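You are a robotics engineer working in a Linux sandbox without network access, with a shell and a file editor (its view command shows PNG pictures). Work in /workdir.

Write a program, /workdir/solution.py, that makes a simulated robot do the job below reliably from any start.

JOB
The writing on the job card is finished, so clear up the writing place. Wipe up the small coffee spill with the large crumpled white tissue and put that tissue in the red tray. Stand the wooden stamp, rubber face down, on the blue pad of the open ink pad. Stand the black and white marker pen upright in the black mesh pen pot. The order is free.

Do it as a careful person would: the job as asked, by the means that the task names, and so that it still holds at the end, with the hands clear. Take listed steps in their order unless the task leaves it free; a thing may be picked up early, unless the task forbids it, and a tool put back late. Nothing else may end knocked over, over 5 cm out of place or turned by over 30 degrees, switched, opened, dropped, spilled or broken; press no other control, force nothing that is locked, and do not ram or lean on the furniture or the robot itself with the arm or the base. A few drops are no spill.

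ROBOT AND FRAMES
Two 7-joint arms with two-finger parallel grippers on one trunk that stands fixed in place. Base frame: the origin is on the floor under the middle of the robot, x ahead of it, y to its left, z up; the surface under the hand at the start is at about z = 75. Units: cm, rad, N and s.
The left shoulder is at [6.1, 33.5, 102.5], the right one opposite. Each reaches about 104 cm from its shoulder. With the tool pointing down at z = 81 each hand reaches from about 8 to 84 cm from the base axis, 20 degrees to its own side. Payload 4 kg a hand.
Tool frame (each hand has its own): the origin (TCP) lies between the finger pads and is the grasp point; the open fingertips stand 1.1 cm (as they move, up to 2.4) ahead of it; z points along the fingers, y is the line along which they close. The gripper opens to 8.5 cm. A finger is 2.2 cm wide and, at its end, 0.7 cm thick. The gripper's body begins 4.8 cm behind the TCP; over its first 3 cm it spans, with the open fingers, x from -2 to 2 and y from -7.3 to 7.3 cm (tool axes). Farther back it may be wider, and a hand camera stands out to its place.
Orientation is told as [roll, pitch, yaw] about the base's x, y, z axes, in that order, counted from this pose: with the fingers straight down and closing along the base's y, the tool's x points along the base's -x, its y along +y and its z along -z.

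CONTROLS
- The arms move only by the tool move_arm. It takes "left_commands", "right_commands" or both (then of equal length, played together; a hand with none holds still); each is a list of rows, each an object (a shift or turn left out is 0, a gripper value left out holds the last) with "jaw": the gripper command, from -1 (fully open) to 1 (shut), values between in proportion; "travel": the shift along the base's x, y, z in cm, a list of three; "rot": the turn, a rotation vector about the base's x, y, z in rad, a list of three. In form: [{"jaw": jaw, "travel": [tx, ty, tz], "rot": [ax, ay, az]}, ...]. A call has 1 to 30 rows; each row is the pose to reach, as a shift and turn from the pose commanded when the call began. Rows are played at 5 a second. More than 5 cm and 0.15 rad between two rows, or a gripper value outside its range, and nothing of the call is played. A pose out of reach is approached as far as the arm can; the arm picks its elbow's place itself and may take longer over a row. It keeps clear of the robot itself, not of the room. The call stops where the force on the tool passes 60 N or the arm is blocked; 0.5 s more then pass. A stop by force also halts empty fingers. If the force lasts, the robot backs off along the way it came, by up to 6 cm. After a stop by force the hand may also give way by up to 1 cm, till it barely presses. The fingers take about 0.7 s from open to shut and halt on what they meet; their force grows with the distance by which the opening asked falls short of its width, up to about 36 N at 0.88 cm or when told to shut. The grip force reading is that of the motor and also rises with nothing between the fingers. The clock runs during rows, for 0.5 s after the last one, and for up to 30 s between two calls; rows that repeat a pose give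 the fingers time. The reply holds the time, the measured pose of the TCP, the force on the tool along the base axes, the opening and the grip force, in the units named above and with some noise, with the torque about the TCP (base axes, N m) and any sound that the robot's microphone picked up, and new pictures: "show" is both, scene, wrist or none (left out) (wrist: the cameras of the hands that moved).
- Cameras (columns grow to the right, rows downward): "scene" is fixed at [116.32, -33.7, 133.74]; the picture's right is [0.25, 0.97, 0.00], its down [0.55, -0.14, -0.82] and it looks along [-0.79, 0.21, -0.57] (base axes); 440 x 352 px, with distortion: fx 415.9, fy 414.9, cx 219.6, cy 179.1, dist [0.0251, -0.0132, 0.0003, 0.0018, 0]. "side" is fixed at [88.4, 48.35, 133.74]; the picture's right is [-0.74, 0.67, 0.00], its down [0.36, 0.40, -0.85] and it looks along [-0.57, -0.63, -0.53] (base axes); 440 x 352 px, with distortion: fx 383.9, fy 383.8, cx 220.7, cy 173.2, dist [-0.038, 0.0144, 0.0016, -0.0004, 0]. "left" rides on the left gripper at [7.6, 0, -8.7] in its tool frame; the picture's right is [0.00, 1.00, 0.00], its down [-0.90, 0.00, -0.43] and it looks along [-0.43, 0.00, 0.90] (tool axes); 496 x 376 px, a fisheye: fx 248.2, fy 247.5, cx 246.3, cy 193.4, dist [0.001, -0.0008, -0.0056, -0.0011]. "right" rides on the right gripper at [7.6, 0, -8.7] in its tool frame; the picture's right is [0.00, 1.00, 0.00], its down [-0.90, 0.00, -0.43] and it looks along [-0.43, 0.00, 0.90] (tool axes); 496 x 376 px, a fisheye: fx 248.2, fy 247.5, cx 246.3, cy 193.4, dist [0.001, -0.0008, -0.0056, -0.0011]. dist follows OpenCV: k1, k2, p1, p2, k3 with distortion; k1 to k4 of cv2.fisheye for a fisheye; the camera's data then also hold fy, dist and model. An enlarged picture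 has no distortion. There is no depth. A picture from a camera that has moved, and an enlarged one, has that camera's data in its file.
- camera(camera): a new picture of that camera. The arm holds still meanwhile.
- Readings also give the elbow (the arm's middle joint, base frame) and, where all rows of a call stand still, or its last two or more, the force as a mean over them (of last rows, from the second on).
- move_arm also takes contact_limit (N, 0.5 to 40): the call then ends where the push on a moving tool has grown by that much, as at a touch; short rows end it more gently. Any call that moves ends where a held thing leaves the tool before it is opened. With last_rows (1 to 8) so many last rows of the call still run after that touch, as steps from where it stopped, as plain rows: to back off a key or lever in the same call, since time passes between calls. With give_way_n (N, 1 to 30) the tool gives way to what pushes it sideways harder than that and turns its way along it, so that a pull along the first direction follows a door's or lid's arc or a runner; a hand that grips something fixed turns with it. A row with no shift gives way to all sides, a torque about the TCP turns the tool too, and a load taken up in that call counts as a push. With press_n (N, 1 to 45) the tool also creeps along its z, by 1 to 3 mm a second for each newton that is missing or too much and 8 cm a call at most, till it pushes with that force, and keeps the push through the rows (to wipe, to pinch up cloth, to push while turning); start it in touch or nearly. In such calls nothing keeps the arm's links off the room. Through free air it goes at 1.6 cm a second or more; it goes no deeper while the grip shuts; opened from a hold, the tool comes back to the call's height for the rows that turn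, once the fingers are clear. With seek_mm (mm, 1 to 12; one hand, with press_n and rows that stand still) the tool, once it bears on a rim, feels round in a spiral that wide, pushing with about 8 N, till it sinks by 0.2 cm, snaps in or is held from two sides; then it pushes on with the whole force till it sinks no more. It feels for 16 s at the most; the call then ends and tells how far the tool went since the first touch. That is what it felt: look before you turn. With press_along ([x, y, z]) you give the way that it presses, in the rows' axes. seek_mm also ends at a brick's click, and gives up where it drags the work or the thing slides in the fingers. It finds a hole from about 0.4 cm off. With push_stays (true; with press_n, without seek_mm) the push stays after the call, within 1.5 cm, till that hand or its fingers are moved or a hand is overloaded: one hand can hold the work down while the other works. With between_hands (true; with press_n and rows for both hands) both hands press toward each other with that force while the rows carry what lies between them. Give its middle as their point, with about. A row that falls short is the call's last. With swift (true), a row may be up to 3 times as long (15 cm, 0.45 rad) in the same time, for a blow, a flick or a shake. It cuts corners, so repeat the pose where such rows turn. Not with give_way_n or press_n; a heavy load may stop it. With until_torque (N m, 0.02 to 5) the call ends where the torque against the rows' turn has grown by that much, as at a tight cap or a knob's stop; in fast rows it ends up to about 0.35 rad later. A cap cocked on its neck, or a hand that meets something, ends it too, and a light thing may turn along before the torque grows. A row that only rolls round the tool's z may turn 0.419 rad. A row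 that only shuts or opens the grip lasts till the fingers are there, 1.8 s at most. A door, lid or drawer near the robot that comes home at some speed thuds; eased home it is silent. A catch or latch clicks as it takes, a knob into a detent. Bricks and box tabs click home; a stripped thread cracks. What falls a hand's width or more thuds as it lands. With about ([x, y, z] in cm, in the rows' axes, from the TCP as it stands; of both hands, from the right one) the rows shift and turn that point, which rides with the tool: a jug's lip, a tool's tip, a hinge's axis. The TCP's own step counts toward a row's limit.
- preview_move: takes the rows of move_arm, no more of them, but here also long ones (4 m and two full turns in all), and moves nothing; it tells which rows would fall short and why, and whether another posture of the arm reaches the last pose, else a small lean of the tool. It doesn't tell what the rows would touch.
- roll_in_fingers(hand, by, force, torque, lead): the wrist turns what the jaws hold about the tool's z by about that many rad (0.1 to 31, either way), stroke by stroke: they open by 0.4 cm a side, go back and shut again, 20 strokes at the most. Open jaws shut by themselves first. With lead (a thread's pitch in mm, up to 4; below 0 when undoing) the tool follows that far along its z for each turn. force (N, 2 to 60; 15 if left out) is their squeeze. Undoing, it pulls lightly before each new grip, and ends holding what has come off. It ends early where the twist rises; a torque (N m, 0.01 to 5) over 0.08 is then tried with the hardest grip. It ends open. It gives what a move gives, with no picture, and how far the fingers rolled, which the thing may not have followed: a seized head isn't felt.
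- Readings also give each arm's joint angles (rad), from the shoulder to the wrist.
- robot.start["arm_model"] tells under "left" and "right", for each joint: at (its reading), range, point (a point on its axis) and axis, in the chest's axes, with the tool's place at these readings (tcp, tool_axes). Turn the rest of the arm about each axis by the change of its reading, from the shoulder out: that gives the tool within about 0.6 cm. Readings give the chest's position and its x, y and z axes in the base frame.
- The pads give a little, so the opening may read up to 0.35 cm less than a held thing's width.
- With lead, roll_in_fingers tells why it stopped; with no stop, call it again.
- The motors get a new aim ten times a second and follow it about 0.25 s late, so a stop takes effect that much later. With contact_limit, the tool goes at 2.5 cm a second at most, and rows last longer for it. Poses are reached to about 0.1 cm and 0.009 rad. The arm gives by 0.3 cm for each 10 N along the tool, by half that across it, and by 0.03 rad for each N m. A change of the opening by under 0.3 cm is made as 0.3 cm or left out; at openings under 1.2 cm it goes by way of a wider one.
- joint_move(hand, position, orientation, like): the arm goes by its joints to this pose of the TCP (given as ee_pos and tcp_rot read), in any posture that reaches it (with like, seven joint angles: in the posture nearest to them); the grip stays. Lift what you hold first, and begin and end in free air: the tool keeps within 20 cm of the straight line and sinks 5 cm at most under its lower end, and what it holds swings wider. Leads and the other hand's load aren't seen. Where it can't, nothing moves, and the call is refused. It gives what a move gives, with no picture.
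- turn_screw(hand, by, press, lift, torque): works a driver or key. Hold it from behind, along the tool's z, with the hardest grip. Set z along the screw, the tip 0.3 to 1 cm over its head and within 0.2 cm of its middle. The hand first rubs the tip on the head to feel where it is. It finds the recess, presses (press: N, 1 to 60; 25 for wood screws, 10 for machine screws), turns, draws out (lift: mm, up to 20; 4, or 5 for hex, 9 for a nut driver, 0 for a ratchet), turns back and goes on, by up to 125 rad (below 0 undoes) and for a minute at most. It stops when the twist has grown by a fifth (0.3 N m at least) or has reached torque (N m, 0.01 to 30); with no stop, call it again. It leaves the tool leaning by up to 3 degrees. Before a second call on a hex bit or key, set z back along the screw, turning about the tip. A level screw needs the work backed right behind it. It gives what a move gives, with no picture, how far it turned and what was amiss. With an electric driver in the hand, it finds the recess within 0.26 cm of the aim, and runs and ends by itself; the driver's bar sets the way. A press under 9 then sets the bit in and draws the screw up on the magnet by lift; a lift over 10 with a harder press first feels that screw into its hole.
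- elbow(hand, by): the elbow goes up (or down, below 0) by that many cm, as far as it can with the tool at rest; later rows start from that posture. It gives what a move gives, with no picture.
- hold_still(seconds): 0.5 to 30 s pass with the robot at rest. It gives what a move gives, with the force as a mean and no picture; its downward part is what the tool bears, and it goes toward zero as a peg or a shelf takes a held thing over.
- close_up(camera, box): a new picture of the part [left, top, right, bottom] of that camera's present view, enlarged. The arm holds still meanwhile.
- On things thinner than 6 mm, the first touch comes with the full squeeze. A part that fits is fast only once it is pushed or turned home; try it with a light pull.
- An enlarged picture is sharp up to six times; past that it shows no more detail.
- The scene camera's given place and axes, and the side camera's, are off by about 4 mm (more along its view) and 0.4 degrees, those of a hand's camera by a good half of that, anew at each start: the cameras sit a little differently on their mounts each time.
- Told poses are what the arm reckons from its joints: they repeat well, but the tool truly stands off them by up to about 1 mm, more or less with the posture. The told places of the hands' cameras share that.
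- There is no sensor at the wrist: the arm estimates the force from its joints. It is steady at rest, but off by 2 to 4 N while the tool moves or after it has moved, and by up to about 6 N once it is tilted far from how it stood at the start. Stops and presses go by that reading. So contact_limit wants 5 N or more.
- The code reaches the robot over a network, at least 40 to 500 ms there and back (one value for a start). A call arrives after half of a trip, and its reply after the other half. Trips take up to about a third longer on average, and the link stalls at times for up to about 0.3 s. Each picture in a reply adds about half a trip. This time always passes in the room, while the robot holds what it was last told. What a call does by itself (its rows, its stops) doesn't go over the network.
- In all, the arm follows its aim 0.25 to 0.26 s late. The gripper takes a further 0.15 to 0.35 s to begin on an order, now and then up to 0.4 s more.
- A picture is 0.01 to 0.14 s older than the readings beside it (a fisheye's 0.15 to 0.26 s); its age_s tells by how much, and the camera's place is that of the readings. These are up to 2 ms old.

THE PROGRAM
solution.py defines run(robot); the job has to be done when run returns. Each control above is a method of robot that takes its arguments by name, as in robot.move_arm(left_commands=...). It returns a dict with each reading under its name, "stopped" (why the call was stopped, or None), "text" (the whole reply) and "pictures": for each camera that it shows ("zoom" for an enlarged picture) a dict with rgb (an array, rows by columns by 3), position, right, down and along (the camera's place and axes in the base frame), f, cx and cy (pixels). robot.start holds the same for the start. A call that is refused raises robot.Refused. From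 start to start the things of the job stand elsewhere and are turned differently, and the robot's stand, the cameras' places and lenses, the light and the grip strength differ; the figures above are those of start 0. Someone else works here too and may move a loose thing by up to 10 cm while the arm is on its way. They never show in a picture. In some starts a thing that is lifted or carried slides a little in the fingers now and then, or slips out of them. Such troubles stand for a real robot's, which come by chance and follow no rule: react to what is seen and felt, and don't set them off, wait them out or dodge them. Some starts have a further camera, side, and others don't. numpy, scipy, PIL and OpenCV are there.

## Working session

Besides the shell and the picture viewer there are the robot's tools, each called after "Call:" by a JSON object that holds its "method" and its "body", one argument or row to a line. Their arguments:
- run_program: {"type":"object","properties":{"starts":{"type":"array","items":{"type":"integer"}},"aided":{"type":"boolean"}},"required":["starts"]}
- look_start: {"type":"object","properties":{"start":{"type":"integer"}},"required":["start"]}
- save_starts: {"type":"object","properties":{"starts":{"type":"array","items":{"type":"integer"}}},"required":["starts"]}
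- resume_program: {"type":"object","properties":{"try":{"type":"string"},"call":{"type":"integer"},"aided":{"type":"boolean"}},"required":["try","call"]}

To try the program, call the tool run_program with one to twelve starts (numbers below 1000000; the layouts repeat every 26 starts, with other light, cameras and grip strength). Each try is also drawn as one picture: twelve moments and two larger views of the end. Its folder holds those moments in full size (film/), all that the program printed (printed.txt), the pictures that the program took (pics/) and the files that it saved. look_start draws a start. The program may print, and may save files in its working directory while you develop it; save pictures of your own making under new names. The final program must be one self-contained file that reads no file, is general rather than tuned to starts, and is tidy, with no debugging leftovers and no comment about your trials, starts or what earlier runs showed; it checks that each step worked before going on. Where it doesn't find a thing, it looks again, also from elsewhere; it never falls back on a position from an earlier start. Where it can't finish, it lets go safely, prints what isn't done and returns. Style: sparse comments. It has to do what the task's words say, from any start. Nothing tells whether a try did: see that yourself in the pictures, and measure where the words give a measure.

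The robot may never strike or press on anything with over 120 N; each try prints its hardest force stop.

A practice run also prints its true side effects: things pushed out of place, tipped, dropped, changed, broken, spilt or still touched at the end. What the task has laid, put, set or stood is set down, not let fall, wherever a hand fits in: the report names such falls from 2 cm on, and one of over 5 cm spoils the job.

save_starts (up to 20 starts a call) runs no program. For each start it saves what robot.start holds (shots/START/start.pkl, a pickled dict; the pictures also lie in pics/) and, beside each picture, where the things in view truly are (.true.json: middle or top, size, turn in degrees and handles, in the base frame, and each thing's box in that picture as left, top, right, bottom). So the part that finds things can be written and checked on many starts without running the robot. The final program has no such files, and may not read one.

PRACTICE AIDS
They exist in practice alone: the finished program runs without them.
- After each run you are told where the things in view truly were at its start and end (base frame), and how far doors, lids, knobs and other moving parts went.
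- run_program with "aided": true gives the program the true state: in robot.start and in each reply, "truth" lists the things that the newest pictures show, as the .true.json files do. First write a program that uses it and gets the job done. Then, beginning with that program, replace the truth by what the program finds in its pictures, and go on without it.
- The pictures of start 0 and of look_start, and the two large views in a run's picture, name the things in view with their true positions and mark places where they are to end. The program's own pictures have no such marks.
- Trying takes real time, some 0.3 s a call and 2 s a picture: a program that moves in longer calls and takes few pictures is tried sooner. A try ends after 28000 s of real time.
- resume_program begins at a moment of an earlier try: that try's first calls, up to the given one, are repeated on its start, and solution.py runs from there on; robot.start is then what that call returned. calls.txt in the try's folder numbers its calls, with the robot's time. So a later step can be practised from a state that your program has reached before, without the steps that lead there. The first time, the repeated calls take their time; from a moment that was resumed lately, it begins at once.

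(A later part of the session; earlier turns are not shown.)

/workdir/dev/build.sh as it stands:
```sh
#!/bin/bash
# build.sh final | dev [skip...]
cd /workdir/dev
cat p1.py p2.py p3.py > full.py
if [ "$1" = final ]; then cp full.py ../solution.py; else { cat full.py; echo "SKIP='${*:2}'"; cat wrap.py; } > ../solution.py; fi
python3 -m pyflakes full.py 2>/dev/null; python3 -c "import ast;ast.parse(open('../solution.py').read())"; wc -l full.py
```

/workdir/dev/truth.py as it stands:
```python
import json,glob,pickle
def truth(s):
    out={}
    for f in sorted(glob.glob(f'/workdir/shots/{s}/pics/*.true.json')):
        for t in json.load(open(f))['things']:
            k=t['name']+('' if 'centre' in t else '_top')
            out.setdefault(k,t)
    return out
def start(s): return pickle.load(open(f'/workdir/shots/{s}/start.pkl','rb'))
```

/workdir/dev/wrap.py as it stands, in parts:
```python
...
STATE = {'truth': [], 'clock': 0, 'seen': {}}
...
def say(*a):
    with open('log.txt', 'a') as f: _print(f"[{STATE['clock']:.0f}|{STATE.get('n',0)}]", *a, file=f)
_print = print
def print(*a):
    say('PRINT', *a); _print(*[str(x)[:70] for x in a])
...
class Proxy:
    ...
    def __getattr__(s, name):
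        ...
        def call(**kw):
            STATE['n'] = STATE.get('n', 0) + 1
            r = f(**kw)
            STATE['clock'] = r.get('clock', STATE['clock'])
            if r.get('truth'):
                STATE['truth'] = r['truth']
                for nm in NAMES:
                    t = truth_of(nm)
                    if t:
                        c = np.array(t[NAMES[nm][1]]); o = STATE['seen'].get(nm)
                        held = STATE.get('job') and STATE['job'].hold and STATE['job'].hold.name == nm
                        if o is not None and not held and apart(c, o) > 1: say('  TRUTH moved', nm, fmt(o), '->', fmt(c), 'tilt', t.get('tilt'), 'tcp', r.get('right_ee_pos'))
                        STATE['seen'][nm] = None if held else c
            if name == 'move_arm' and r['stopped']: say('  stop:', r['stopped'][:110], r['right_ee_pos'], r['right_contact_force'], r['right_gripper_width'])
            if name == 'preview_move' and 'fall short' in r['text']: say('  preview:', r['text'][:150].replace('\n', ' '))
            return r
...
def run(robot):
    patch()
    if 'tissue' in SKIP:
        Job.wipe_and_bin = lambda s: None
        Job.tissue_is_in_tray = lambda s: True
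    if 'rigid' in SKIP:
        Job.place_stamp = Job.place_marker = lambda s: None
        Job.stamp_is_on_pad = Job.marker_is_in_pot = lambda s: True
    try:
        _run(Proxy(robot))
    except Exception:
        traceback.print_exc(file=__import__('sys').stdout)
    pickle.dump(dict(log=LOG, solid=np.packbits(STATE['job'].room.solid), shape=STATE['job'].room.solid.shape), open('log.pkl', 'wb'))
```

Call:
{"method": "run_program", "body": {
  "starts": [1,2,6,7,9,24],
  "aided": true
}}

```text
start 1: the program ran to its end; ended at 14 s after 5 calls; force stops 0; side effects: none; picture: runs/010_start1/film.png
truly, at the start (base frame, cm): large crumpled tissue middle [55.1, 3.1, 76.3], its own corners [[60.7, 2.7, 77.1], [57.2, 1.9, 75.4], [50.2, 4.5, 75.0], [49.9, 4.6, 77.1]], 29% lying open; reject tray top [62.7, -47.6, 75.4], turned -6.0 degrees; rubber stamp middle [31.5, -12.2, 78.9], turned 178.0 degrees; ink pad top [43.9, -21.8, 76.4], turned 0.0 degrees; marker pen middle [45.0, 11.0, 75.9], turned 90.0 degrees; pen pot top [38.8, -37.9, 75.4], turned 33.0 degrees; job card middle [45.0, 11.0, 75.0], turned -94.0 degrees; pen pot middle [38.8, -37.9, 79.9], turned 33.0 degrees; packing carton right flap middle [62.3, -56.3, 86.3], turned to 5.0 degrees (shut -90.0, open 60.0); mug middle [69.0, 11.0, 79.7], turned -130.0 degrees; red reject tray middle [62.7, -47.6, 76.4], turned -6.0 degrees; white tub lid middle [75.0, -35.0, 82.9], turned 90.0 degrees; ink pad middle [43.9, -18.2, 75.8], turned 0.0 degrees; flask cup middle [74.0, 25.0, 98.2], turned 90.0 degrees; white parts tub middle [75.0, -35.0, 79.0], turned 90.0 degrees; packing carton back flap middle [52.5, -70.5, 86.8], turned to 4.0 degrees (shut -90.0, open 60.0)
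truly, at the end (base frame, cm): large crumpled tissue middle [55.1, 3.1, 76.3], its own corners [[60.7, 2.7, 77.1], [57.2, 1.9, 75.4], [50.2, 4.5, 75.0], [49.9, 4.6, 77.1]], 29% lying open; reject tray top [62.7, -47.6, 75.4], turned -6.0 degrees; rubber stamp middle [31.5, -12.2, 78.9], turned 178.0 degrees; ink pad top [43.9, -21.8, 76.4], turned 0.0 degrees; marker pen middle [45.0, 11.0, 75.9], turned 90.0 degrees; pen pot top [38.8, -37.9, 75.4], turned 33.0 degrees; ink pad middle [43.9, -18.2, 75.8], turned 0.0 degrees; job card middle [45.0, 11.0, 75.0], turned -94.0 degrees; flask cup middle [74.0, 25.0, 98.2], turned 90.0 degrees; clear clip base middle [59.0, 55.1, 75.6], turned 78.0 degrees; mug middle [69.0, 11.0, 79.7], turned -130.0 degrees; clear clip base middle [59.2, 46.0, 75.6], turned -3.0 degrees; clear clip base middle [60.9, 53.5, 75.7], turned -86.0 degrees; clip thumb lever middle [57.7, 68.6, 75.8], turned to -0.0 degrees (shut 0.0, open 8.0)
truly, parts that move: packing carton right flap turns from -90 (shut) to 60 (open) degrees: 5 at the start, 5 to 5 on the way, 5 at the end; packing carton back flap turns from -90 (shut) to 60 (open) degrees: 4 at the start, 4 to 4 on the way, 4 at the end; packing carton front flap turns from -90 (shut) to 60 (open) degrees: 6 at the start, 6 to 6 on the way, 6 at the end; clip thumb lever turns from 0 (shut) to 8 (open) degrees: -0 at the start, -0 to -0 on the way, -0 at the end
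Traceback (most recent call last):
  File "solution.py", line 1186, in run
    _run(Proxy(robot))
    ~~~~^^^^^^^^^^^^^^
  File "solution.py", line 1085, in run
    undone = Job(robot).run()
  File "solution.py", line 1074, in run
    self.prepare()
    ~~~~~~~~~~~~^^
  File "solution.py", line 765, in prepare
    views += [self.travel(station) for station in STATIONS[:3]]
              ~~~~~~~~~~~^^^^^^^^^
  File "solution.py", line 828, in travel
    view = self.arm.move(*way, goal, stride=3.0 if self.hold else 4.5, width=width, look=True)
  File "solution.py", line 626, in move
    raise Setback("the arm fell short of its aim")
<run_path>.Setback: the arm fell short of its aim

start 2: the program ran to its end; ended at 14 s after 5 calls; force stops 0; side effects: none; picture: runs/010_start2/film.png
truly, at the start (base frame, cm): large crumpled tissue middle [50.1, 3.1, 76.3], its own corners [[55.7, 2.7, 77.1], [52.2, 1.9, 75.4], [45.2, 4.5, 75.0], [44.9, 4.5, 77.1]], 29% lying open; reject tray top [48.3, -42.0, 75.4], turned -4.0 degrees; rubber stamp middle [32.4, 0.8, 78.9], turned -62.0 degrees; ink pad top [30.1, -19.5, 76.4], turned -47.0 degrees; marker pen middle [40.0, 11.0, 75.9], turned 90.0 degrees; pen pot top [53.2, -22.4, 75.4], turned 2.0 degrees; flask cup middle [69.0, 25.0, 98.2], turned 90.0 degrees; mug middle [64.0, 11.0, 79.7], turned -130.0 degrees; vacuum flask middle [69.0, 25.0, 87.6], turned 90.0 degrees; packing carton right flap middle [57.3, -56.4, 86.3], turned to 5.0 degrees (shut -90.0, open 60.0); job card middle [40.0, 11.0, 75.0], turned -94.0 degrees; red reject tray middle [48.3, -42.0, 76.4], turned -4.0 degrees; pen pot middle [53.2, -22.4, 79.9], turned 2.0 degrees; white tub lid middle [70.0, -35.0, 82.9],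 turned 90.0 degrees; packing carton back flap middle [47.5, -70.6, 86.8], turned to 4.0 degrees (shut -90.0, open 60.0); white parts tub middle [70.0, -35.0, 79.0], turned 90.0 degrees
truly, at the end (base frame, cm): large crumpled tissue middle [50.1, 3.1, 76.3], its own corners [[55.7, 2.7, 77.1], [52.2, 1.9, 75.4], [45.2, 4.5, 75.0], [44.9, 4.5, 77.1]], 29% lying open; reject tray top [48.3, -42.0, 75.4], turned -4.0 degrees; rubber stamp middle [32.4, 0.8, 78.9], turned -62.0 degrees; ink pad top [30.1, -19.5, 76.4], turned -47.0 degrees; marker pen middle [40.0, 11.0, 75.9], turned 90.0 degrees; pen pot top [53.2, -22.4, 75.4], turned 2.0 degrees; pen pot middle [53.2, -22.4, 79.9], turned 2.0 degrees; flask cup middle [69.0, 25.0, 98.2], turned 90.0 degrees; clear clip base middle [54.0, 55.1, 75.6], turned 78.0 degrees; job card middle [40.0, 11.0, 75.0], turned -94.0 degrees; clear clip base middle [54.2, 45.9, 75.6], turned -3.0 degrees; mug middle [64.0, 11.0, 79.7], turned -130.0 degrees; clear clip base middle [55.9, 53.4, 75.7], turned -86.0 degrees; clear clip base middle [56.1, 50.1, 75.7], turned -21.0 degrees; ink pad middle [32.7, -17.0, 75.8], turned -47.0 degrees; clip thumb lever middle [52.7, 68.6, 75.8], turned to -0.0 degrees (shut 0.0, open 8.0)
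truly, parts that move: packing carton right flap turns from -90 (shut) to 60 (open) degrees: 5 at the start, 5 to 5 on the way, 5 at the end; packing carton back flap turns from -90 (shut) to 60 (open) degrees: 4 at the start, 4 to 4 on the way, 4 at the end; clip thumb lever turns from 0 (shut) to 8 (open) degrees: -0 at the start, -0 to -0 on the way, -0 at the end
Traceback (most recent call last):
  File "solution.py", line 1186, in run
    _run(Proxy(robot))
    ~~~~^^^^^^^^^^^^^^
  File "solution.py", line 1085, in run
    undone = Job(robot).run()
  File "solution.py", line 1074, in run
    self.prepare()
    ~~~~~~~~~~~~^^
  File "solution.py", line 765, in prepare
    views += [self.travel(station) for station in STATIONS[:3]]
              ~~~~~~~~~~~^^^^^^^^^
  File "solution.py", line 828, in travel
    view = self.arm.move(*way, goal, stride=3.0 if self.hold else 4.5, width=width, look=True)
  File "solution.py", line 626, in move
    raise Setback("the arm fell short of its aim")
<run_path>.Setback: the arm fell short of its aim

start 6: the program ran to its end; ended at 12 s after 5 calls; force stops 0; side effects: none; picture: runs/010_start6/film.png
truly, at the start (base frame, cm): large crumpled tissue middle [50.1, 3.1, 76.3], its own corners [[55.7, 2.7, 77.1], [52.2, 1.9, 75.4], [45.2, 4.5, 75.0], [44.9, 4.5, 77.1]], 29% lying open; reject tray top [54.1, -36.7, 75.4], turned 31.0 degrees; rubber stamp middle [28.1, -7.3, 78.9], turned 114.0 degrees; ink pad top [41.0, -14.5, 76.4], turned -36.0 degrees; marker pen middle [40.0, 11.0, 75.9], turned 90.0 degrees; pen pot top [27.8, -44.5, 75.4], turned -18.0 degrees; flask cup middle [69.0, 25.0, 98.2], turned 90.0 degrees; mug middle [64.0, 11.0, 79.7], turned -130.0 degrees; vacuum flask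 middle [69.0, 25.0, 87.6], turned 90.0 degrees; packing carton right flap middle [57.3, -56.4, 86.3], turned to 5.0 degrees (shut -90.0, open 60.0); job card middle [40.0, 11.0, 75.0], turned -94.0 degrees; pen pot middle [27.8, -44.5, 79.9], turned -18.0 degrees; packing carton back flap middle [47.5, -70.6, 86.8], turned to 4.0 degrees (shut -90.0, open 60.0); red reject tray middle [54.1, -36.7, 76.4], turned 31.0 degrees; ink pad middle [43.1, -11.6, 75.8], turned -36.0 degrees; white tub lid middle [70.0, -35.0, 82.9], turned 90.0 degrees
truly, at the end (base frame, cm): large crumpled tissue middle [50.1, 3.1, 76.3], its own corners [[55.7, 2.7, 77.1], [52.2, 1.9, 75.4], [45.2, 4.5, 75.0], [44.9, 4.5, 77.1]], 29% lying open; reject tray top [54.1, -36.7, 75.4], turned 31.0 degrees; rubber stamp middle [28.1, -7.3, 78.9], turned 114.0 degrees; ink pad top [41.0, -14.5, 76.4], turned -36.0 degrees; marker pen middle [40.0, 11.0, 75.9], turned 90.0 degrees; pen pot top [27.8, -44.5, 75.4], turned -18.0 degrees; ink pad middle [43.1, -11.6, 75.8], turned -36.0 degrees; flask cup middle [69.0, 25.0, 98.2], turned 90.0 degrees; clear clip base middle [54.0, 55.1, 75.6], turned 78.0 degrees; mug middle [64.0, 11.0, 79.7], turned -130.0 degrees; clear clip base middle [54.2, 45.9, 75.6], turned -3.0 degrees; job card middle [40.0, 11.0, 75.0], turned -94.0 degrees; clear clip base middle [55.9, 53.4, 75.7], turned -86.0 degrees; clear clip base middle [56.1, 50.1, 75.7], turned -21.0 degrees; clip thumb lever middle [52.7, 68.6, 75.8], turned to -0.0 degrees (shut 0.0, open 8.0); finished spring clip middle [52.5, 68.4, 75.7], turned -144.0 degrees
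truly, parts that move: packing carton right flap turns from -90 (shut) to 60 (open) degrees: 5 at the start, 5 to 5 on the way, 5 at the end; packing carton back flap turns from -90 (shut) to 60 (open) degrees: 4 at the start, 4 to 4 on the way, 4 at the end; packing carton front flap turns from -90 (shut) to 60 (open) degrees: 6 at the start, 6 to 6 on the way, 6 at the end; clip thumb lever turns from 0 (shut) to 8 (open) degrees: -0 at the start, -0 to -0 on the way, -0 at the end
Traceback (most recent call last):
  File "solution.py", line 1186, in run
    _run(Proxy(robot))
    ~~~~^^^^^^^^^^^^^^
  File "solution.py", line 1085, in run
    undone = Job(robot).run()
  File "solution.py", line 1074, in run
    self.prepare()
    ~~~~~~~~~~~~^^
  File "solution.py", line 765, in prepare
    views += [self.travel(station) for station in STATIONS[:3]]
              ~~~~~~~~~~~^^^^^^^^^
  File "solution.py", line 828, in travel
    view = self.arm.move(*way, goal, stride=3.0 if self.hold else 4.5, width=width, look=True)
  File "solution.py", line 626, in move
    raise Setback("the arm fell short of its aim")
<run_path>.Setback: the arm fell short of its aim

start 7: the program ran to its end; ended at 13 s after 5 calls; force stops 0; side effects: none; picture: runs/010_start7/film.png
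truly, at the start (base frame, cm): large crumpled tissue middle [60.1, -1.8, 76.3], its own corners [[65.7, -2.3, 77.1], [62.2, -3.1, 75.4], [55.2, -0.5, 75.0], [54.9, -0.4, 77.1]], 29% lying open; reject tray top [64.1, -34.2, 75.4], turned -179.0 degrees; rubber stamp middle [44.5, -11.3, 78.9], turned 175.0 degrees; ink pad top [46.4, -20.0, 76.4], turned -90.0 degrees; marker pen middle [50.0, 6.0, 75.9], turned 90.0 degrees; pen pot top [65.3, -48.9, 75.4], turned -163.0 degrees; packing carton right flap middle [67.3, -61.3, 86.3], turned to 5.0 degrees (shut -90.0, open 60.0); flask cup middle [79.0, 20.0, 98.2], turned 90.0 degrees; job card middle [50.0, 6.0, 75.0], turned -94.0 degrees; pen pot middle [65.3, -48.9, 79.9], turned -163.0 degrees; mug middle [74.0, 6.0, 79.7], turned -130.0 degrees; red reject tray middle [64.1, -34.2, 76.4], turned -179.0 degrees; vacuum flask middle [79.0, 20.0, 87.6], turned 90.0 degrees; packing carton back flap middle [57.5, -75.5, 86.8], turned to 4.0 degrees (shut -90.0, open 60.0); ink pad middle [50.0, -20.0, 75.8], turned -90.0 degrees; white tub lid middle [80.0, -40.0, 82.9], turned 90.0 degrees
truly, at the end (base frame, cm): large crumpled tissue middle [60.1, -1.8, 76.3], its own corners [[65.7, -2.3, 77.1], [62.2, -3.1, 75.4], [55.2, -0.5, 75.0], [54.9, -0.4, 77.1]], 29% lying open; reject tray top [64.1, -34.2, 75.4], turned -179.0 degrees; rubber stamp middle [44.5, -11.3, 78.9], turned 175.0 degrees; ink pad top [46.4, -20.0, 76.4], turned -90.0 degrees; marker pen middle [50.0, 6.0, 75.9], turned 90.0 degrees; pen pot top [65.3, -48.9, 75.4], turned -163.0 degrees; job card middle [50.0, 6.0, 75.0], turned -94.0 degrees; ink pad middle [50.0, -20.0, 75.8], turned -90.0 degrees; flask cup middle [79.0, 20.0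, 98.2], turned 90.0 degrees
truly, parts that move: packing carton right flap turns from -90 (shut) to 60 (open) degrees: 5 at the start, 5 to 5 on the way, 5 at the end; packing carton back flap turns from -90 (shut) to 60 (open) degrees: 4 at the start, 4 to 4 on the way, 4 at the end
Traceback (most recent call last):
  File "solution.py", line 1186, in run
    _run(Proxy(robot))
    ~~~~^^^^^^^^^^^^^^
  File "solution.py", line 1085, in run
    undone = Job(robot).run()
  File "solution.py", line 1074, in run
    self.prepare()
    ~~~~~~~~~~~~^^
  File "solution.py", line 765, in prepare
    views += [self.travel(station) for station in STATIONS[:3]]
              ~~~~~~~~~~~^^^^^^^^^
  File "solution.py", line 828, in travel
    view = self.arm.move(*way, goal, stride=3.0 if self.hold else 4.5, width=width, look=True)
  File "solution.py", line 626, in move
    raise Setback("the arm fell short of its aim")
<run_path>.Setback: the arm fell short of its aim

start 9: the program ran to its end; ended at 89 s after 35 calls; force stops 0; side effects: none; picture: runs/010_start9/film.png
truly, at the start (base frame, cm): large crumpled tissue middle [60.1, 3.2, 76.3], its own corners [[65.7, 2.7, 77.1], [62.2, 1.9, 75.4], [55.2, 4.5, 75.0], [54.9, 4.6, 77.1]], 29% lying open; reject tray top [78.9, -21.9, 75.4], turned 179.0 degrees; rubber stamp middle [63.1, 12.5, 78.9], turned 119.0 degrees; ink pad top [40.8, -11.7, 76.4], turned -17.0 degrees; marker pen middle [50.0, 11.0, 75.9], turned 90.0 degrees; pen pot top [50.2, -44.2, 75.4], turned -84.0 degrees; job card middle [50.0, 11.0, 75.0], turned -94.0 degrees; ink pad middle [41.9, -8.3, 75.8], turned -17.0 degrees; pen pot middle [50.2, -44.2, 79.9], turned -84.0 degrees; flask cup middle [79.0, 25.0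, 98.2], turned 90.0 degrees; mug middle [74.0, 11.0, 79.7], turned -130.0 degrees; vacuum flask middle [79.0, 25.0, 87.6], turned 90.0 degrees
truly, at the end (base frame, cm): large crumpled tissue middle [60.1, 3.2, 76.3], its own corners [[65.7, 2.7, 77.1], [62.2, 1.9, 75.4], [55.2, 4.5, 75.0], [54.9, 4.6, 77.1]], 29% lying open; reject tray top [78.9, -21.9, 75.4], turned 179.0 degrees; rubber stamp middle [40.8, -11.5, 80.3], turned 162.0 degrees; ink pad top [40.8, -11.7, 76.4], turned -17.0 degrees; marker pen middle [50.2, -44.4, 82.1], turned -96.0 degrees; pen pot top [50.2, -44.2, 75.4], turned -84.0 degrees; pen pot middle [50.2, -44.2, 79.9], turned -84.0 degrees; packing carton right flap middle [67.3, -56.3, 86.3], turned to 5.0 degrees (shut -90.0, open 60.0); packing carton back flap middle [57.5, -70.5, 86.8], turned to 4.0 degrees (shut -90.0, open 60.0); white tub lid middle [80.0, -35.0, 82.9], turned 90.0 degrees; white parts tub middle [80.0, -35.0, 79.0], turned 90.0 degrees; packing carton middle [68.0, -70.0, 78.1], turned 93.0 degrees; packing carton front flap middle [78.7, -69.4, 86.7], turned to 6.0 degrees (shut -90.0, open 60.0); ink pad middle [41.9, -8.3, 75.8], turned -17.0 degrees; red reject tray middle [78.9, -21.9, 76.4], turned 179.0 degrees
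truly, parts that move: packing carton right flap turns from -90 (shut) to 60 (open) degrees: 5 at the start, 5 to 5 on the way, 5 at the end; packing carton back flap turns from -90 (shut) to 60 (open) degrees: 4 at the start, 4 to 4 on the way, 4 at the end; packing carton front flap turns from -90 (shut) to 60 (open) degrees: 6 at the start, 6 to 6 on the way, 6 at the end; packing carton left flap turns from -90 (shut) to 60 (open) degrees: 7 at the start, 7 to 7 on the way, 7 at the end
Not done: the spill is not wiped up

start 24: the program ran to its end; ended at 15 s after 5 calls; force stops 0; side effects: none; picture: runs/010_start24/film.png
truly, at the start (base frame, cm): large crumpled tissue middle [50.1, -1.9, 76.3], its own corners [[55.7, -2.3, 77.1], [52.2, -3.1, 75.4], [45.2, -0.5, 75.0], [44.9, -0.5, 77.1]], 29% lying open; reject tray top [52.5, -47.3, 75.4], turned 49.0 degrees; rubber stamp middle [24.4, -15.9, 78.9], turned -31.0 degrees; ink pad top [37.0, -13.7, 76.4], turned -111.0 degrees; marker pen middle [40.0, 6.0, 75.9], turned 90.0 degrees; pen pot top [26.0, -29.6, 75.4], turned 172.0 degrees; packing carton right flap middle [57.3, -61.4, 86.3], turned to 5.0 degrees (shut -90.0, open 60.0); packing carton back flap middle [47.5, -75.6, 86.8], turned to 4.0 degrees (shut -90.0, open 60.0); red reject tray middle [52.5, -47.3, 76.4], turned 49.0 degrees; flask cup middle [69.0, 20.0, 98.2], turned 90.0 degrees; packing carton front flap middle [68.7, -74.4, 86.7], turned to 6.0 degrees (shut -90.0, open 60.0); packing carton middle [58.0, -75.0, 78.1], turned 93.0 degrees; mug middle [64.0, 6.0, 79.7], turned -130.0 degrees; white tub lid middle [70.0, -40.0, 82.9], turned 90.0 degrees; vacuum flask middle [69.0, 20.0, 87.6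], turned 90.0 degrees; packing carton left flap middle [58.7, -88.8, 86.3], turned to 7.0 degrees (shut -90.0, open 60.0)
truly, at the end (base frame, cm): large crumpled tissue middle [50.1, -1.9, 76.3], its own corners [[55.7, -2.3, 77.1], [52.2, -3.1, 75.4], [45.2, -0.5, 75.0], [44.9, -0.5, 77.1]], 29% lying open; reject tray top [52.5, -47.3, 75.4], turned 49.0 degrees; rubber stamp middle [24.4, -15.9, 78.9], turned -31.0 degrees; ink pad top [37.0, -13.7, 76.4], turned -111.0 degrees; marker pen middle [40.0, 6.0, 75.9], turned 90.0 degrees; pen pot top [26.0, -29.6, 75.4], turned 172.0 degrees; flask cup middle [69.0, 20.0, 98.2], turned 90.0 degrees; ink pad middle [40.4, -15.0, 75.8], turned -111.0 degrees; mug middle [64.0, 6.0, 79.7], turned -130.0 degrees; job card middle [40.0, 6.0, 75.0], turned -94.0 degrees; clear clip base middle [54.0, 50.1, 75.6], turned 78.0 degrees; clip thumb lever middle [52.7, 63.6, 75.8], turned to -0.0 degrees (shut 0.0, open 8.0); clip thumb lever middle [52.7, 67.9, 75.8], turned to -0.0 degrees (shut 0.0, open 8.0); finished spring clip middle [52.4, 67.8, 75.7], turned -172.0 degrees; clear clip base middle [55.9, 48.4, 75.7], turned -86.0 degrees; vacuum flask middle [69.0, 20.0, 87.6], turned 90.0 degrees
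truly, parts that move: packing carton right flap turns from -90 (shut) to 60 (open) degrees: 5 at the start, 5 to 5 on the way, 5 at the end; packing carton back flap turns from -90 (shut) to 60 (open) degrees: 4 at the start, 4 to 4 on the way, 4 at the end; packing carton front flap turns from -90 (shut) to 60 (open) degrees: 6 at the start, 6 to 6 on the way, 6 at the end; packing carton left flap turns from -90 (shut) to 60 (open) degrees: 7 at the start, 7 to 7 on the way, 7 at the end; clip thumb lever turns from 0 (shut) to 8 (open) degrees: -0 at the start, -0 to -0 on the way, -0 at the end; clip thumb lever turns from 0 (shut) to 8 (open) degrees: -0 at the start, -0 to -0 on the way, -0 at the end; clip thumb lever turns from 0 (shut) to 8 (open) degrees: -0 at the start, -0 to -0 on the way, -0 at the end
Traceback (most recent call last):
  File "solution.py", line 1186, in run
    _run(Proxy(robot))
    ~~~~^^^^^^^^^^^^^^
  File "solution.py", line 1085, in run
    undone = Job(robot).run()
  File "solution.py", line 1074, in run
    self.prepare()
    ~~~~~~~~~~~~^^
  File "solution.py", line 765, in prepare
    views += [self.travel(station) for station in STATIONS[:3]]
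              ~~~~~~~~~~~^^^^^^^^^
  File "solution.py", line 828, in travel
    view = self.arm.move(*way, goal, stride=3.0 if self.hold else 4.5, width=width, look=True)
  File "solution.py", line 626, in move
    raise Setback("the arm fell short of its aim")
<run_path>.Setback: the arm fell short of its aim
```

```bash
ls /workdir/runs
```

```text
003_start0
004_start0
005_start0
006_start0
007_start0
008_start0
009_start0
010_start1
010_start2
010_start24
010_start6
010_start7
010_start9
```

```bash
cd /workdir/dev; cat ../runs/010_start9/log.txt | cut -c1-170; python3 - <<'E'
p=open('wrap.py').read()
p=p.replace("            if name == 'preview_move'","""            if name == 'move_arm':
                with open('moves.txt', 'a') as g: _print(STATE['n'], r['clock'], len(kw.get('right_commands', [])), r['right_ee_pos'], r['right_tcp_rot'], r['right_joint angles'], r['right_elbow'], r['right_contact_force'], r['right_gripper_width'], r['right_gripper_force'], '|', ' / '.join(l for l in r['text'].split('\\n') if not l.startswith(('left_', 'right_', 'chest', 'clock', 'truth')))[:300], file=g)
            if name == 'preview_move'""")
p=p.replace("traceback.print_exc(file=__import__('sys').stdout)","say(traceback.format_exc()); _print('CRASH')")
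open('wrap.py','w').write(p)
E
./build.sh dev tissue rigid
```

```text
[15|5] find pad (40.8,-12.0,76.4) y163 s0.91   err (-0.0,-0.3) 0d
[15|5] find pot (50.2,-44.6,75.4) y0 s0.37   
[15|5] find tray (79.0,-22.4,75.4) y-3 s0.70   
[15|5] find stamp (63.2,12.4,81.4) y113 s0.82   err (0.1,-0.1) -6d
[15|5] find marker (49.8,10.8,75.9) y90 s0.76   err (-0.2,-0.2) 0d
[15|5] find tissue (60.3,2.8,76.4) y173 s0.87  (10.2,2.5) err (0.2,-0.4)
[15|5] find spill (68.1,-10.1,75.0) y0 s0.97   
[15|5] CHECK marker_first False {'centre': [50.0, 11.0, 75.9], 'tilt': 0, 'yaw': 90.0}
[15|6] plan 6.3 (63.2,12.4,81.5)(-120,14) (40.8,-12.0,82.9)(-70,14)
[22|7] find stamp (62.8,12.5,81.4) y118 s0.86   err (-0.3,-0.0) -1d
[24|8] find stamp (62.8,12.5,81.4) y118 s0.86   err (-0.3,-0.0) -1d
[31|11] grip 0 -> 3.12 at (62.76,12.40,81.53)
[32|13] plan 0.3 (40.8,-12.0,82.9)(-75,14)
[38|14] held stamp w 3.12 foot (42.2,-17.9,80.4) tilt 0 T [42.3, -17.6, 84.4] tilt 2 foot [80.4, 88.3]
[38|14] find pad (40.7,-11.8,76.4) y163 s0.92   err (-0.1,-0.1) 0d
[43|16]   stop: stopped in row 10 (right hand): the force on the tool changed by as much as was asked; the commanded pose now  [40.86, -11.72, 82.94] [-0.3, 1.5, -1.3] 3.
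[44|17]   stop: stopped in row 3 (right hand): the force on the tool changed by as much as was asked; the commanded pose now l [40.89, -11.71, 82.84] [0.2, 0.3, -2.2] 3.1
[47|18] grip 7.0 -> 6.96 at (40.84,-11.70,82.87)
[51|20] find pad (40.7,-11.8,76.4) y163 s0.94   err (-0.1,-0.1) 0d
[51|20] find stamp (40.6,-11.5,82.8) y161 s0.86   err (-0.2,0.0) -1d
[51|20] CHECK stamp_is_on_pad True {'centre': [40.8, -11.5, 80.3], 'tilt': 0, 'yaw': 162.0}
[51|21] plan 4.4 (49.8,5.7,77.7)(-90,45) (50.2,-42.8,87.2)(-90,-45)
[54|22] find marker (49.6,10.8,75.9) y90 s0.81   err (-0.4,-0.2) 0d
[56|23] find marker (49.7,10.7,75.9) y90 s0.79   err (-0.3,-0.3) 0d
[63|26] grip 0 -> 1.68 at (49.68,5.59,77.74)
[65|28] plan 0.9 (50.2,-42.8,87.2)(-90,-45)
[72|29] held marker w 1.68 foot (50.1,-47.5,87.5) tilt 2 T [50.3, -47.6, 93.8] tilt 90 foot [87.0, 100.6]
[72|29] find pot (50.0,-44.4,75.4) y0 s0.35   err (-0.2,-0.2)
[80|31]   stop: stopped in row 25 (right hand): the force on the tool changed by as much as was asked; the commanded pose now  [49.92, -43.15, 87.63] [-1.7, 0.4, 2.6] 1.6
[81|32]   stop: stopped in row 3 (right hand): the force on the tool changed by as much as was asked; the commanded pose now l [49.94, -43.11, 87.62] [-1.8, 0.5, 2.6] 1.6
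[84|33] grip 4.0 -> 3.96 at (49.94,-43.12,87.63)
[89|35] CHECK marker_is_in_pot True {'centre': [50.2, -44.4, 82.1], 'tilt': 90, 'yaw': -96.0}
[89|35] PRINT Not done: the spill is not wiped up
1086 full.py
```

Call:
{"method": "run_program", "body": {
  "starts": [7]
}}

```text
start 7: the program ran to its end; ended at 13 s after 5 calls; force stops 0; side effects: none; picture: runs/011_start7/film.png
truly, at the start (base frame, cm): large crumpled tissue middle [60.1, -1.8, 76.3], its own corners [[65.7, -2.3, 77.1], [62.2, -3.1, 75.4], [55.2, -0.5, 75.0], [54.9, -0.4, 77.1]], 29% lying open; reject tray top [64.1, -34.2, 75.4], turned -179.0 degrees; rubber stamp middle [44.5, -11.3, 78.9], turned 175.0 degrees; ink pad top [46.4, -20.0, 76.4], turned -90.0 degrees; marker pen middle [50.0, 6.0, 75.9], turned 90.0 degrees; pen pot top [65.3, -48.9, 75.4], turned -163.0 degrees; packing carton right flap middle [67.3, -61.3, 86.3], turned to 5.0 degrees (shut -90.0, open 60.0); flask cup middle [79.0, 20.0, 98.2], turned 90.0 degrees; job card middle [50.0, 6.0, 75.0], turned -94.0 degrees; pen pot middle [65.3, -48.9, 79.9], turned -163.0 degrees; mug middle [74.0, 6.0, 79.7], turned -130.0 degrees; red reject tray middle [64.1, -34.2, 76.4], turned -179.0 degrees; vacuum flask middle [79.0, 20.0, 87.6], turned 90.0 degrees; packing carton back flap middle [57.5, -75.5, 86.8], turned to 4.0 degrees (shut -90.0, open 60.0); ink pad middle [50.0, -20.0, 75.8], turned -90.0 degrees; white tub lid middle [80.0, -40.0, 82.9], turned 90.0 degrees
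truly, at the end (base frame, cm): large crumpled tissue middle [60.1, -1.8, 76.3], its own corners [[65.7, -2.3, 77.1], [62.2, -3.1, 75.4], [55.2, -0.5, 75.0], [54.9, -0.4, 77.1]], 29% lying open; reject tray top [64.1, -34.2, 75.4], turned -179.0 degrees; rubber stamp middle [44.5, -11.3, 78.9], turned 175.0 degrees; ink pad top [46.4, -20.0, 76.4], turned -90.0 degrees; marker pen middle [50.0, 6.0, 75.9], turned 90.0 degrees; pen pot top [65.3, -48.9, 75.4], turned -163.0 degrees; job card middle [50.0, 6.0, 75.0], turned -94.0 degrees; ink pad middle [50.0, -20.0, 75.8], turned -90.0 degrees; flask cup middle [79.0, 20.0, 98.2], turned 90.0 degrees
truly, parts that move: packing carton right flap turns from -90 (shut) to 60 (open) degrees: 5 at the start, 5 to 5 on the way, 5 at the end; packing carton back flap turns from -90 (shut) to 60 (open) degrees: 4 at the start, 4 to 4 on the way, 4 at the end
CRASH
```

```bash
cd /workdir; cat runs/011_start7/moves.txt
```

```text
1 5.0 0 [49.09, -45.11, 106.02] [-0.002, -0.002, 0.002] [0.421, 0.473, 1.114, 1.435, -0.422, 1.491, -2.459] [24.3, -25.81, 139.7] [-1.5, 0.7, -0.5] 8.52 0.0 | left joints allow a turn about the tool's z of: [0.0, -6.283]
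2 5.9 1 [49.11, -45.13, 110.08] [-0.003, -0.006, 0.002] [0.407, 0.45, 1.121, 1.323, -0.405, 1.602, -2.484] [23.69, -26.39, 140.12] [-1.0, 1.6, -1.1] 8.52 0.1 | right joints allow a turn about the tool's z of: [1.047, -5.934]
3 8.1 7 [41.98, -39.98, 113.96] [0.002, -0.002, -0.302] [0.819, 0.23, 1.311, 1.454, -0.225, 1.625, -2.971] [13.69, -26.31, 143.32] [-1.7, 0.6, 0.2] 8.52 0.1 | right joints allow a turn about the tool's z of: [0.698, -6.283]
4 11.2 11 [56.0, -13.97, 112.0] [-0.002, 0.0, 0.0] [0.836, 0.75, 1.318, 0.88, -0.775, 1.913, -3.061] [26.3, -12.1, 132.91] [-0.9, 1.1, -1.5] 8.52 0.0 | right joints allow a turn about the tool's z of: [0.0, -6.283]
5 13.1 10 [46.86, -5.13, 112.89] [0.0, -0.009, 0.009] [1.208, 0.853, 1.787, 1.052, -0.984, 2.047, -3.058] [18.61, -3.41, 129.6] [-1.4, 1.6, -0.7] 8.52 0.0 | right hand out of reach, approached as far as the arm can: row 5 (row 5: joint 6, 7 at its end (1 is at the shoulder); short by 4.3 cm and 0.0 rad) / right joints allow a turn about the tool's z of: [0.0, -6.283]
```

```bash
cd /workdir/dev; python3 - <<'E'
from truth import *
import numpy as np
for s in range(0,28):
    S=start(s); print(s,np.round(S['right_joint angles'],1),np.round(S['left_joint angles'],1))
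E
cat ../runs/010_start9/calls.txt | wc -l
```

```text
0 [-0.7  0.7 -1.4  1.6  0.7  1.5  2.4] [ 0.1  0.6 -0.5  1.2  0.3  1.4  2.5]
1 [ 0.6  0.5  1.2  1.5 -0.5  1.4 -2.6] [ 0.4  0.5 -0.3  1.4  0.1  1.3  2.4]
2 [ 0.6  0.3  1.1  1.5 -0.3  1.5 -2.7] [ 0.3  0.6 -0.4  1.1  0.3  1.5  2.5]
3 [ 0.4  0.3  1.   1.6 -0.2  1.4 -2.6] [ 0.4  0.5 -0.3  1.4  0.2  1.3  2.4]
4 [ 0.5  0.5  0.9  1.5 -0.4  1.4 -2.7] [ 0.2  0.3 -0.4  1.4  0.1  1.4  2.5]
5 [-0.4  0.5 -1.   1.6  0.5  1.3  2.5] [ 0.2  0.4 -0.5  1.3  0.2  1.5  2.5]
6 [ 0.4  0.3  1.   1.5 -0.2  1.5 -2.6] [ 0.2  0.6 -0.5  1.2  0.3  1.4  2.5]
7 [ 0.4  0.5  1.1  1.4 -0.4  1.5 -2.5] [ 0.4  0.7 -0.3  0.8  0.2  1.6  2.5]
8 [-0.2  0.3 -0.8  1.5  0.2  1.4  2.5] [-0.1  0.4 -0.7  1.5  0.2  1.4  2.4]
9 [-0.7  0.3 -1.3  1.6  0.3  1.5  2.5] [ 0.4  0.4 -0.3  1.2  0.1  1.5  2.5]
10 [-0.9  0.6 -1.6  1.6  0.6  1.6  2.4] [ 0.4  0.3 -0.4  1.5  0.1  1.4  2.3]
11 [ 0.1  0.6  0.8  1.4 -0.4  1.4 -2.4] [ 0.9  0.3  0.1  1.5 -0.   1.3  2.4]
12 [-0.7  0.7 -1.2  1.4  0.6  1.4  2.6] [ 0.3  0.4 -0.4  1.3  0.1  1.5  2.5]
13 [-0.6  0.4 -1.3  1.5  0.4  1.5  2.4] [ 0.2  0.4 -0.4  1.4  0.2  1.3  2.5]
14 [ 0.5  0.5  1.   1.4 -0.4  1.5 -2.6] [ 0.6  0.4 -0.3  1.6  0.1  1.2  2.3]
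15 [-0.   0.6  0.7  1.3 -0.4  1.4 -2.4] [ 0.4  0.6 -0.3  0.9  0.2  1.7  2.5]
16 [-0.8  0.7 -1.5  1.6  0.7  1.5  2.4] [-0.   0.6 -0.7  1.3  0.4  1.4  2.5]
17 [ 0.4  0.5  0.9  1.6 -0.4  1.3 -2.6] [ 0.3  0.6 -0.4  0.9  0.2  1.6  2.5]
18 [ 0.4  0.5  1.1  1.4 -0.4  1.6 -2.4] [ 0.3  0.4 -0.4  1.3  0.1  1.5  2.5]
19 [-0.7  0.7 -1.4  1.6  0.7  1.5  2.4] [ 0.2  0.3 -0.4  1.3  0.1  1.5  2.5]
20 [ 0.4  0.3  0.9  1.6 -0.3  1.3 -2.6] [ 0.4  0.4 -0.5  1.6  0.2  1.3  2.2]
21 [-0.8  0.6 -1.5  1.5  0.6  1.6  2.5] [ 0.3  0.4 -0.4  1.4  0.1  1.4  2.5]
22 [ 0.   0.6  0.8  1.3 -0.4  1.4 -2.4] [ 0.3  0.6 -0.4  0.9  0.2  1.6  2.5]
23 [ 0.7  0.6  1.4  1.6 -0.6  1.5 -2.4] [ 0.3  0.6 -0.5  1.   0.3  1.5  2.5]
24 [-0.2  0.5  0.5  1.4 -0.2  1.3 -2.4] [ 0.6  0.7 -0.1  0.7  0.1  1.7  2.5]
25 [ 0.7  0.4  1.1  1.7 -0.4  1.3 -2.7] [ 0.2  0.6 -0.5  1.2  0.3  1.4  2.5]
26 [ 0.6  0.3  1.1  1.5 -0.3  1.5 -2.7] [ 0.4  0.4 -0.3  1.3  0.1  1.4  2.4]
27 [ 0.6  0.5  1.2  1.5 -0.5  1.5 -2.5] [ 0.3  0.6 -0.4  0.9  0.2  1.6  2.5]
35
```

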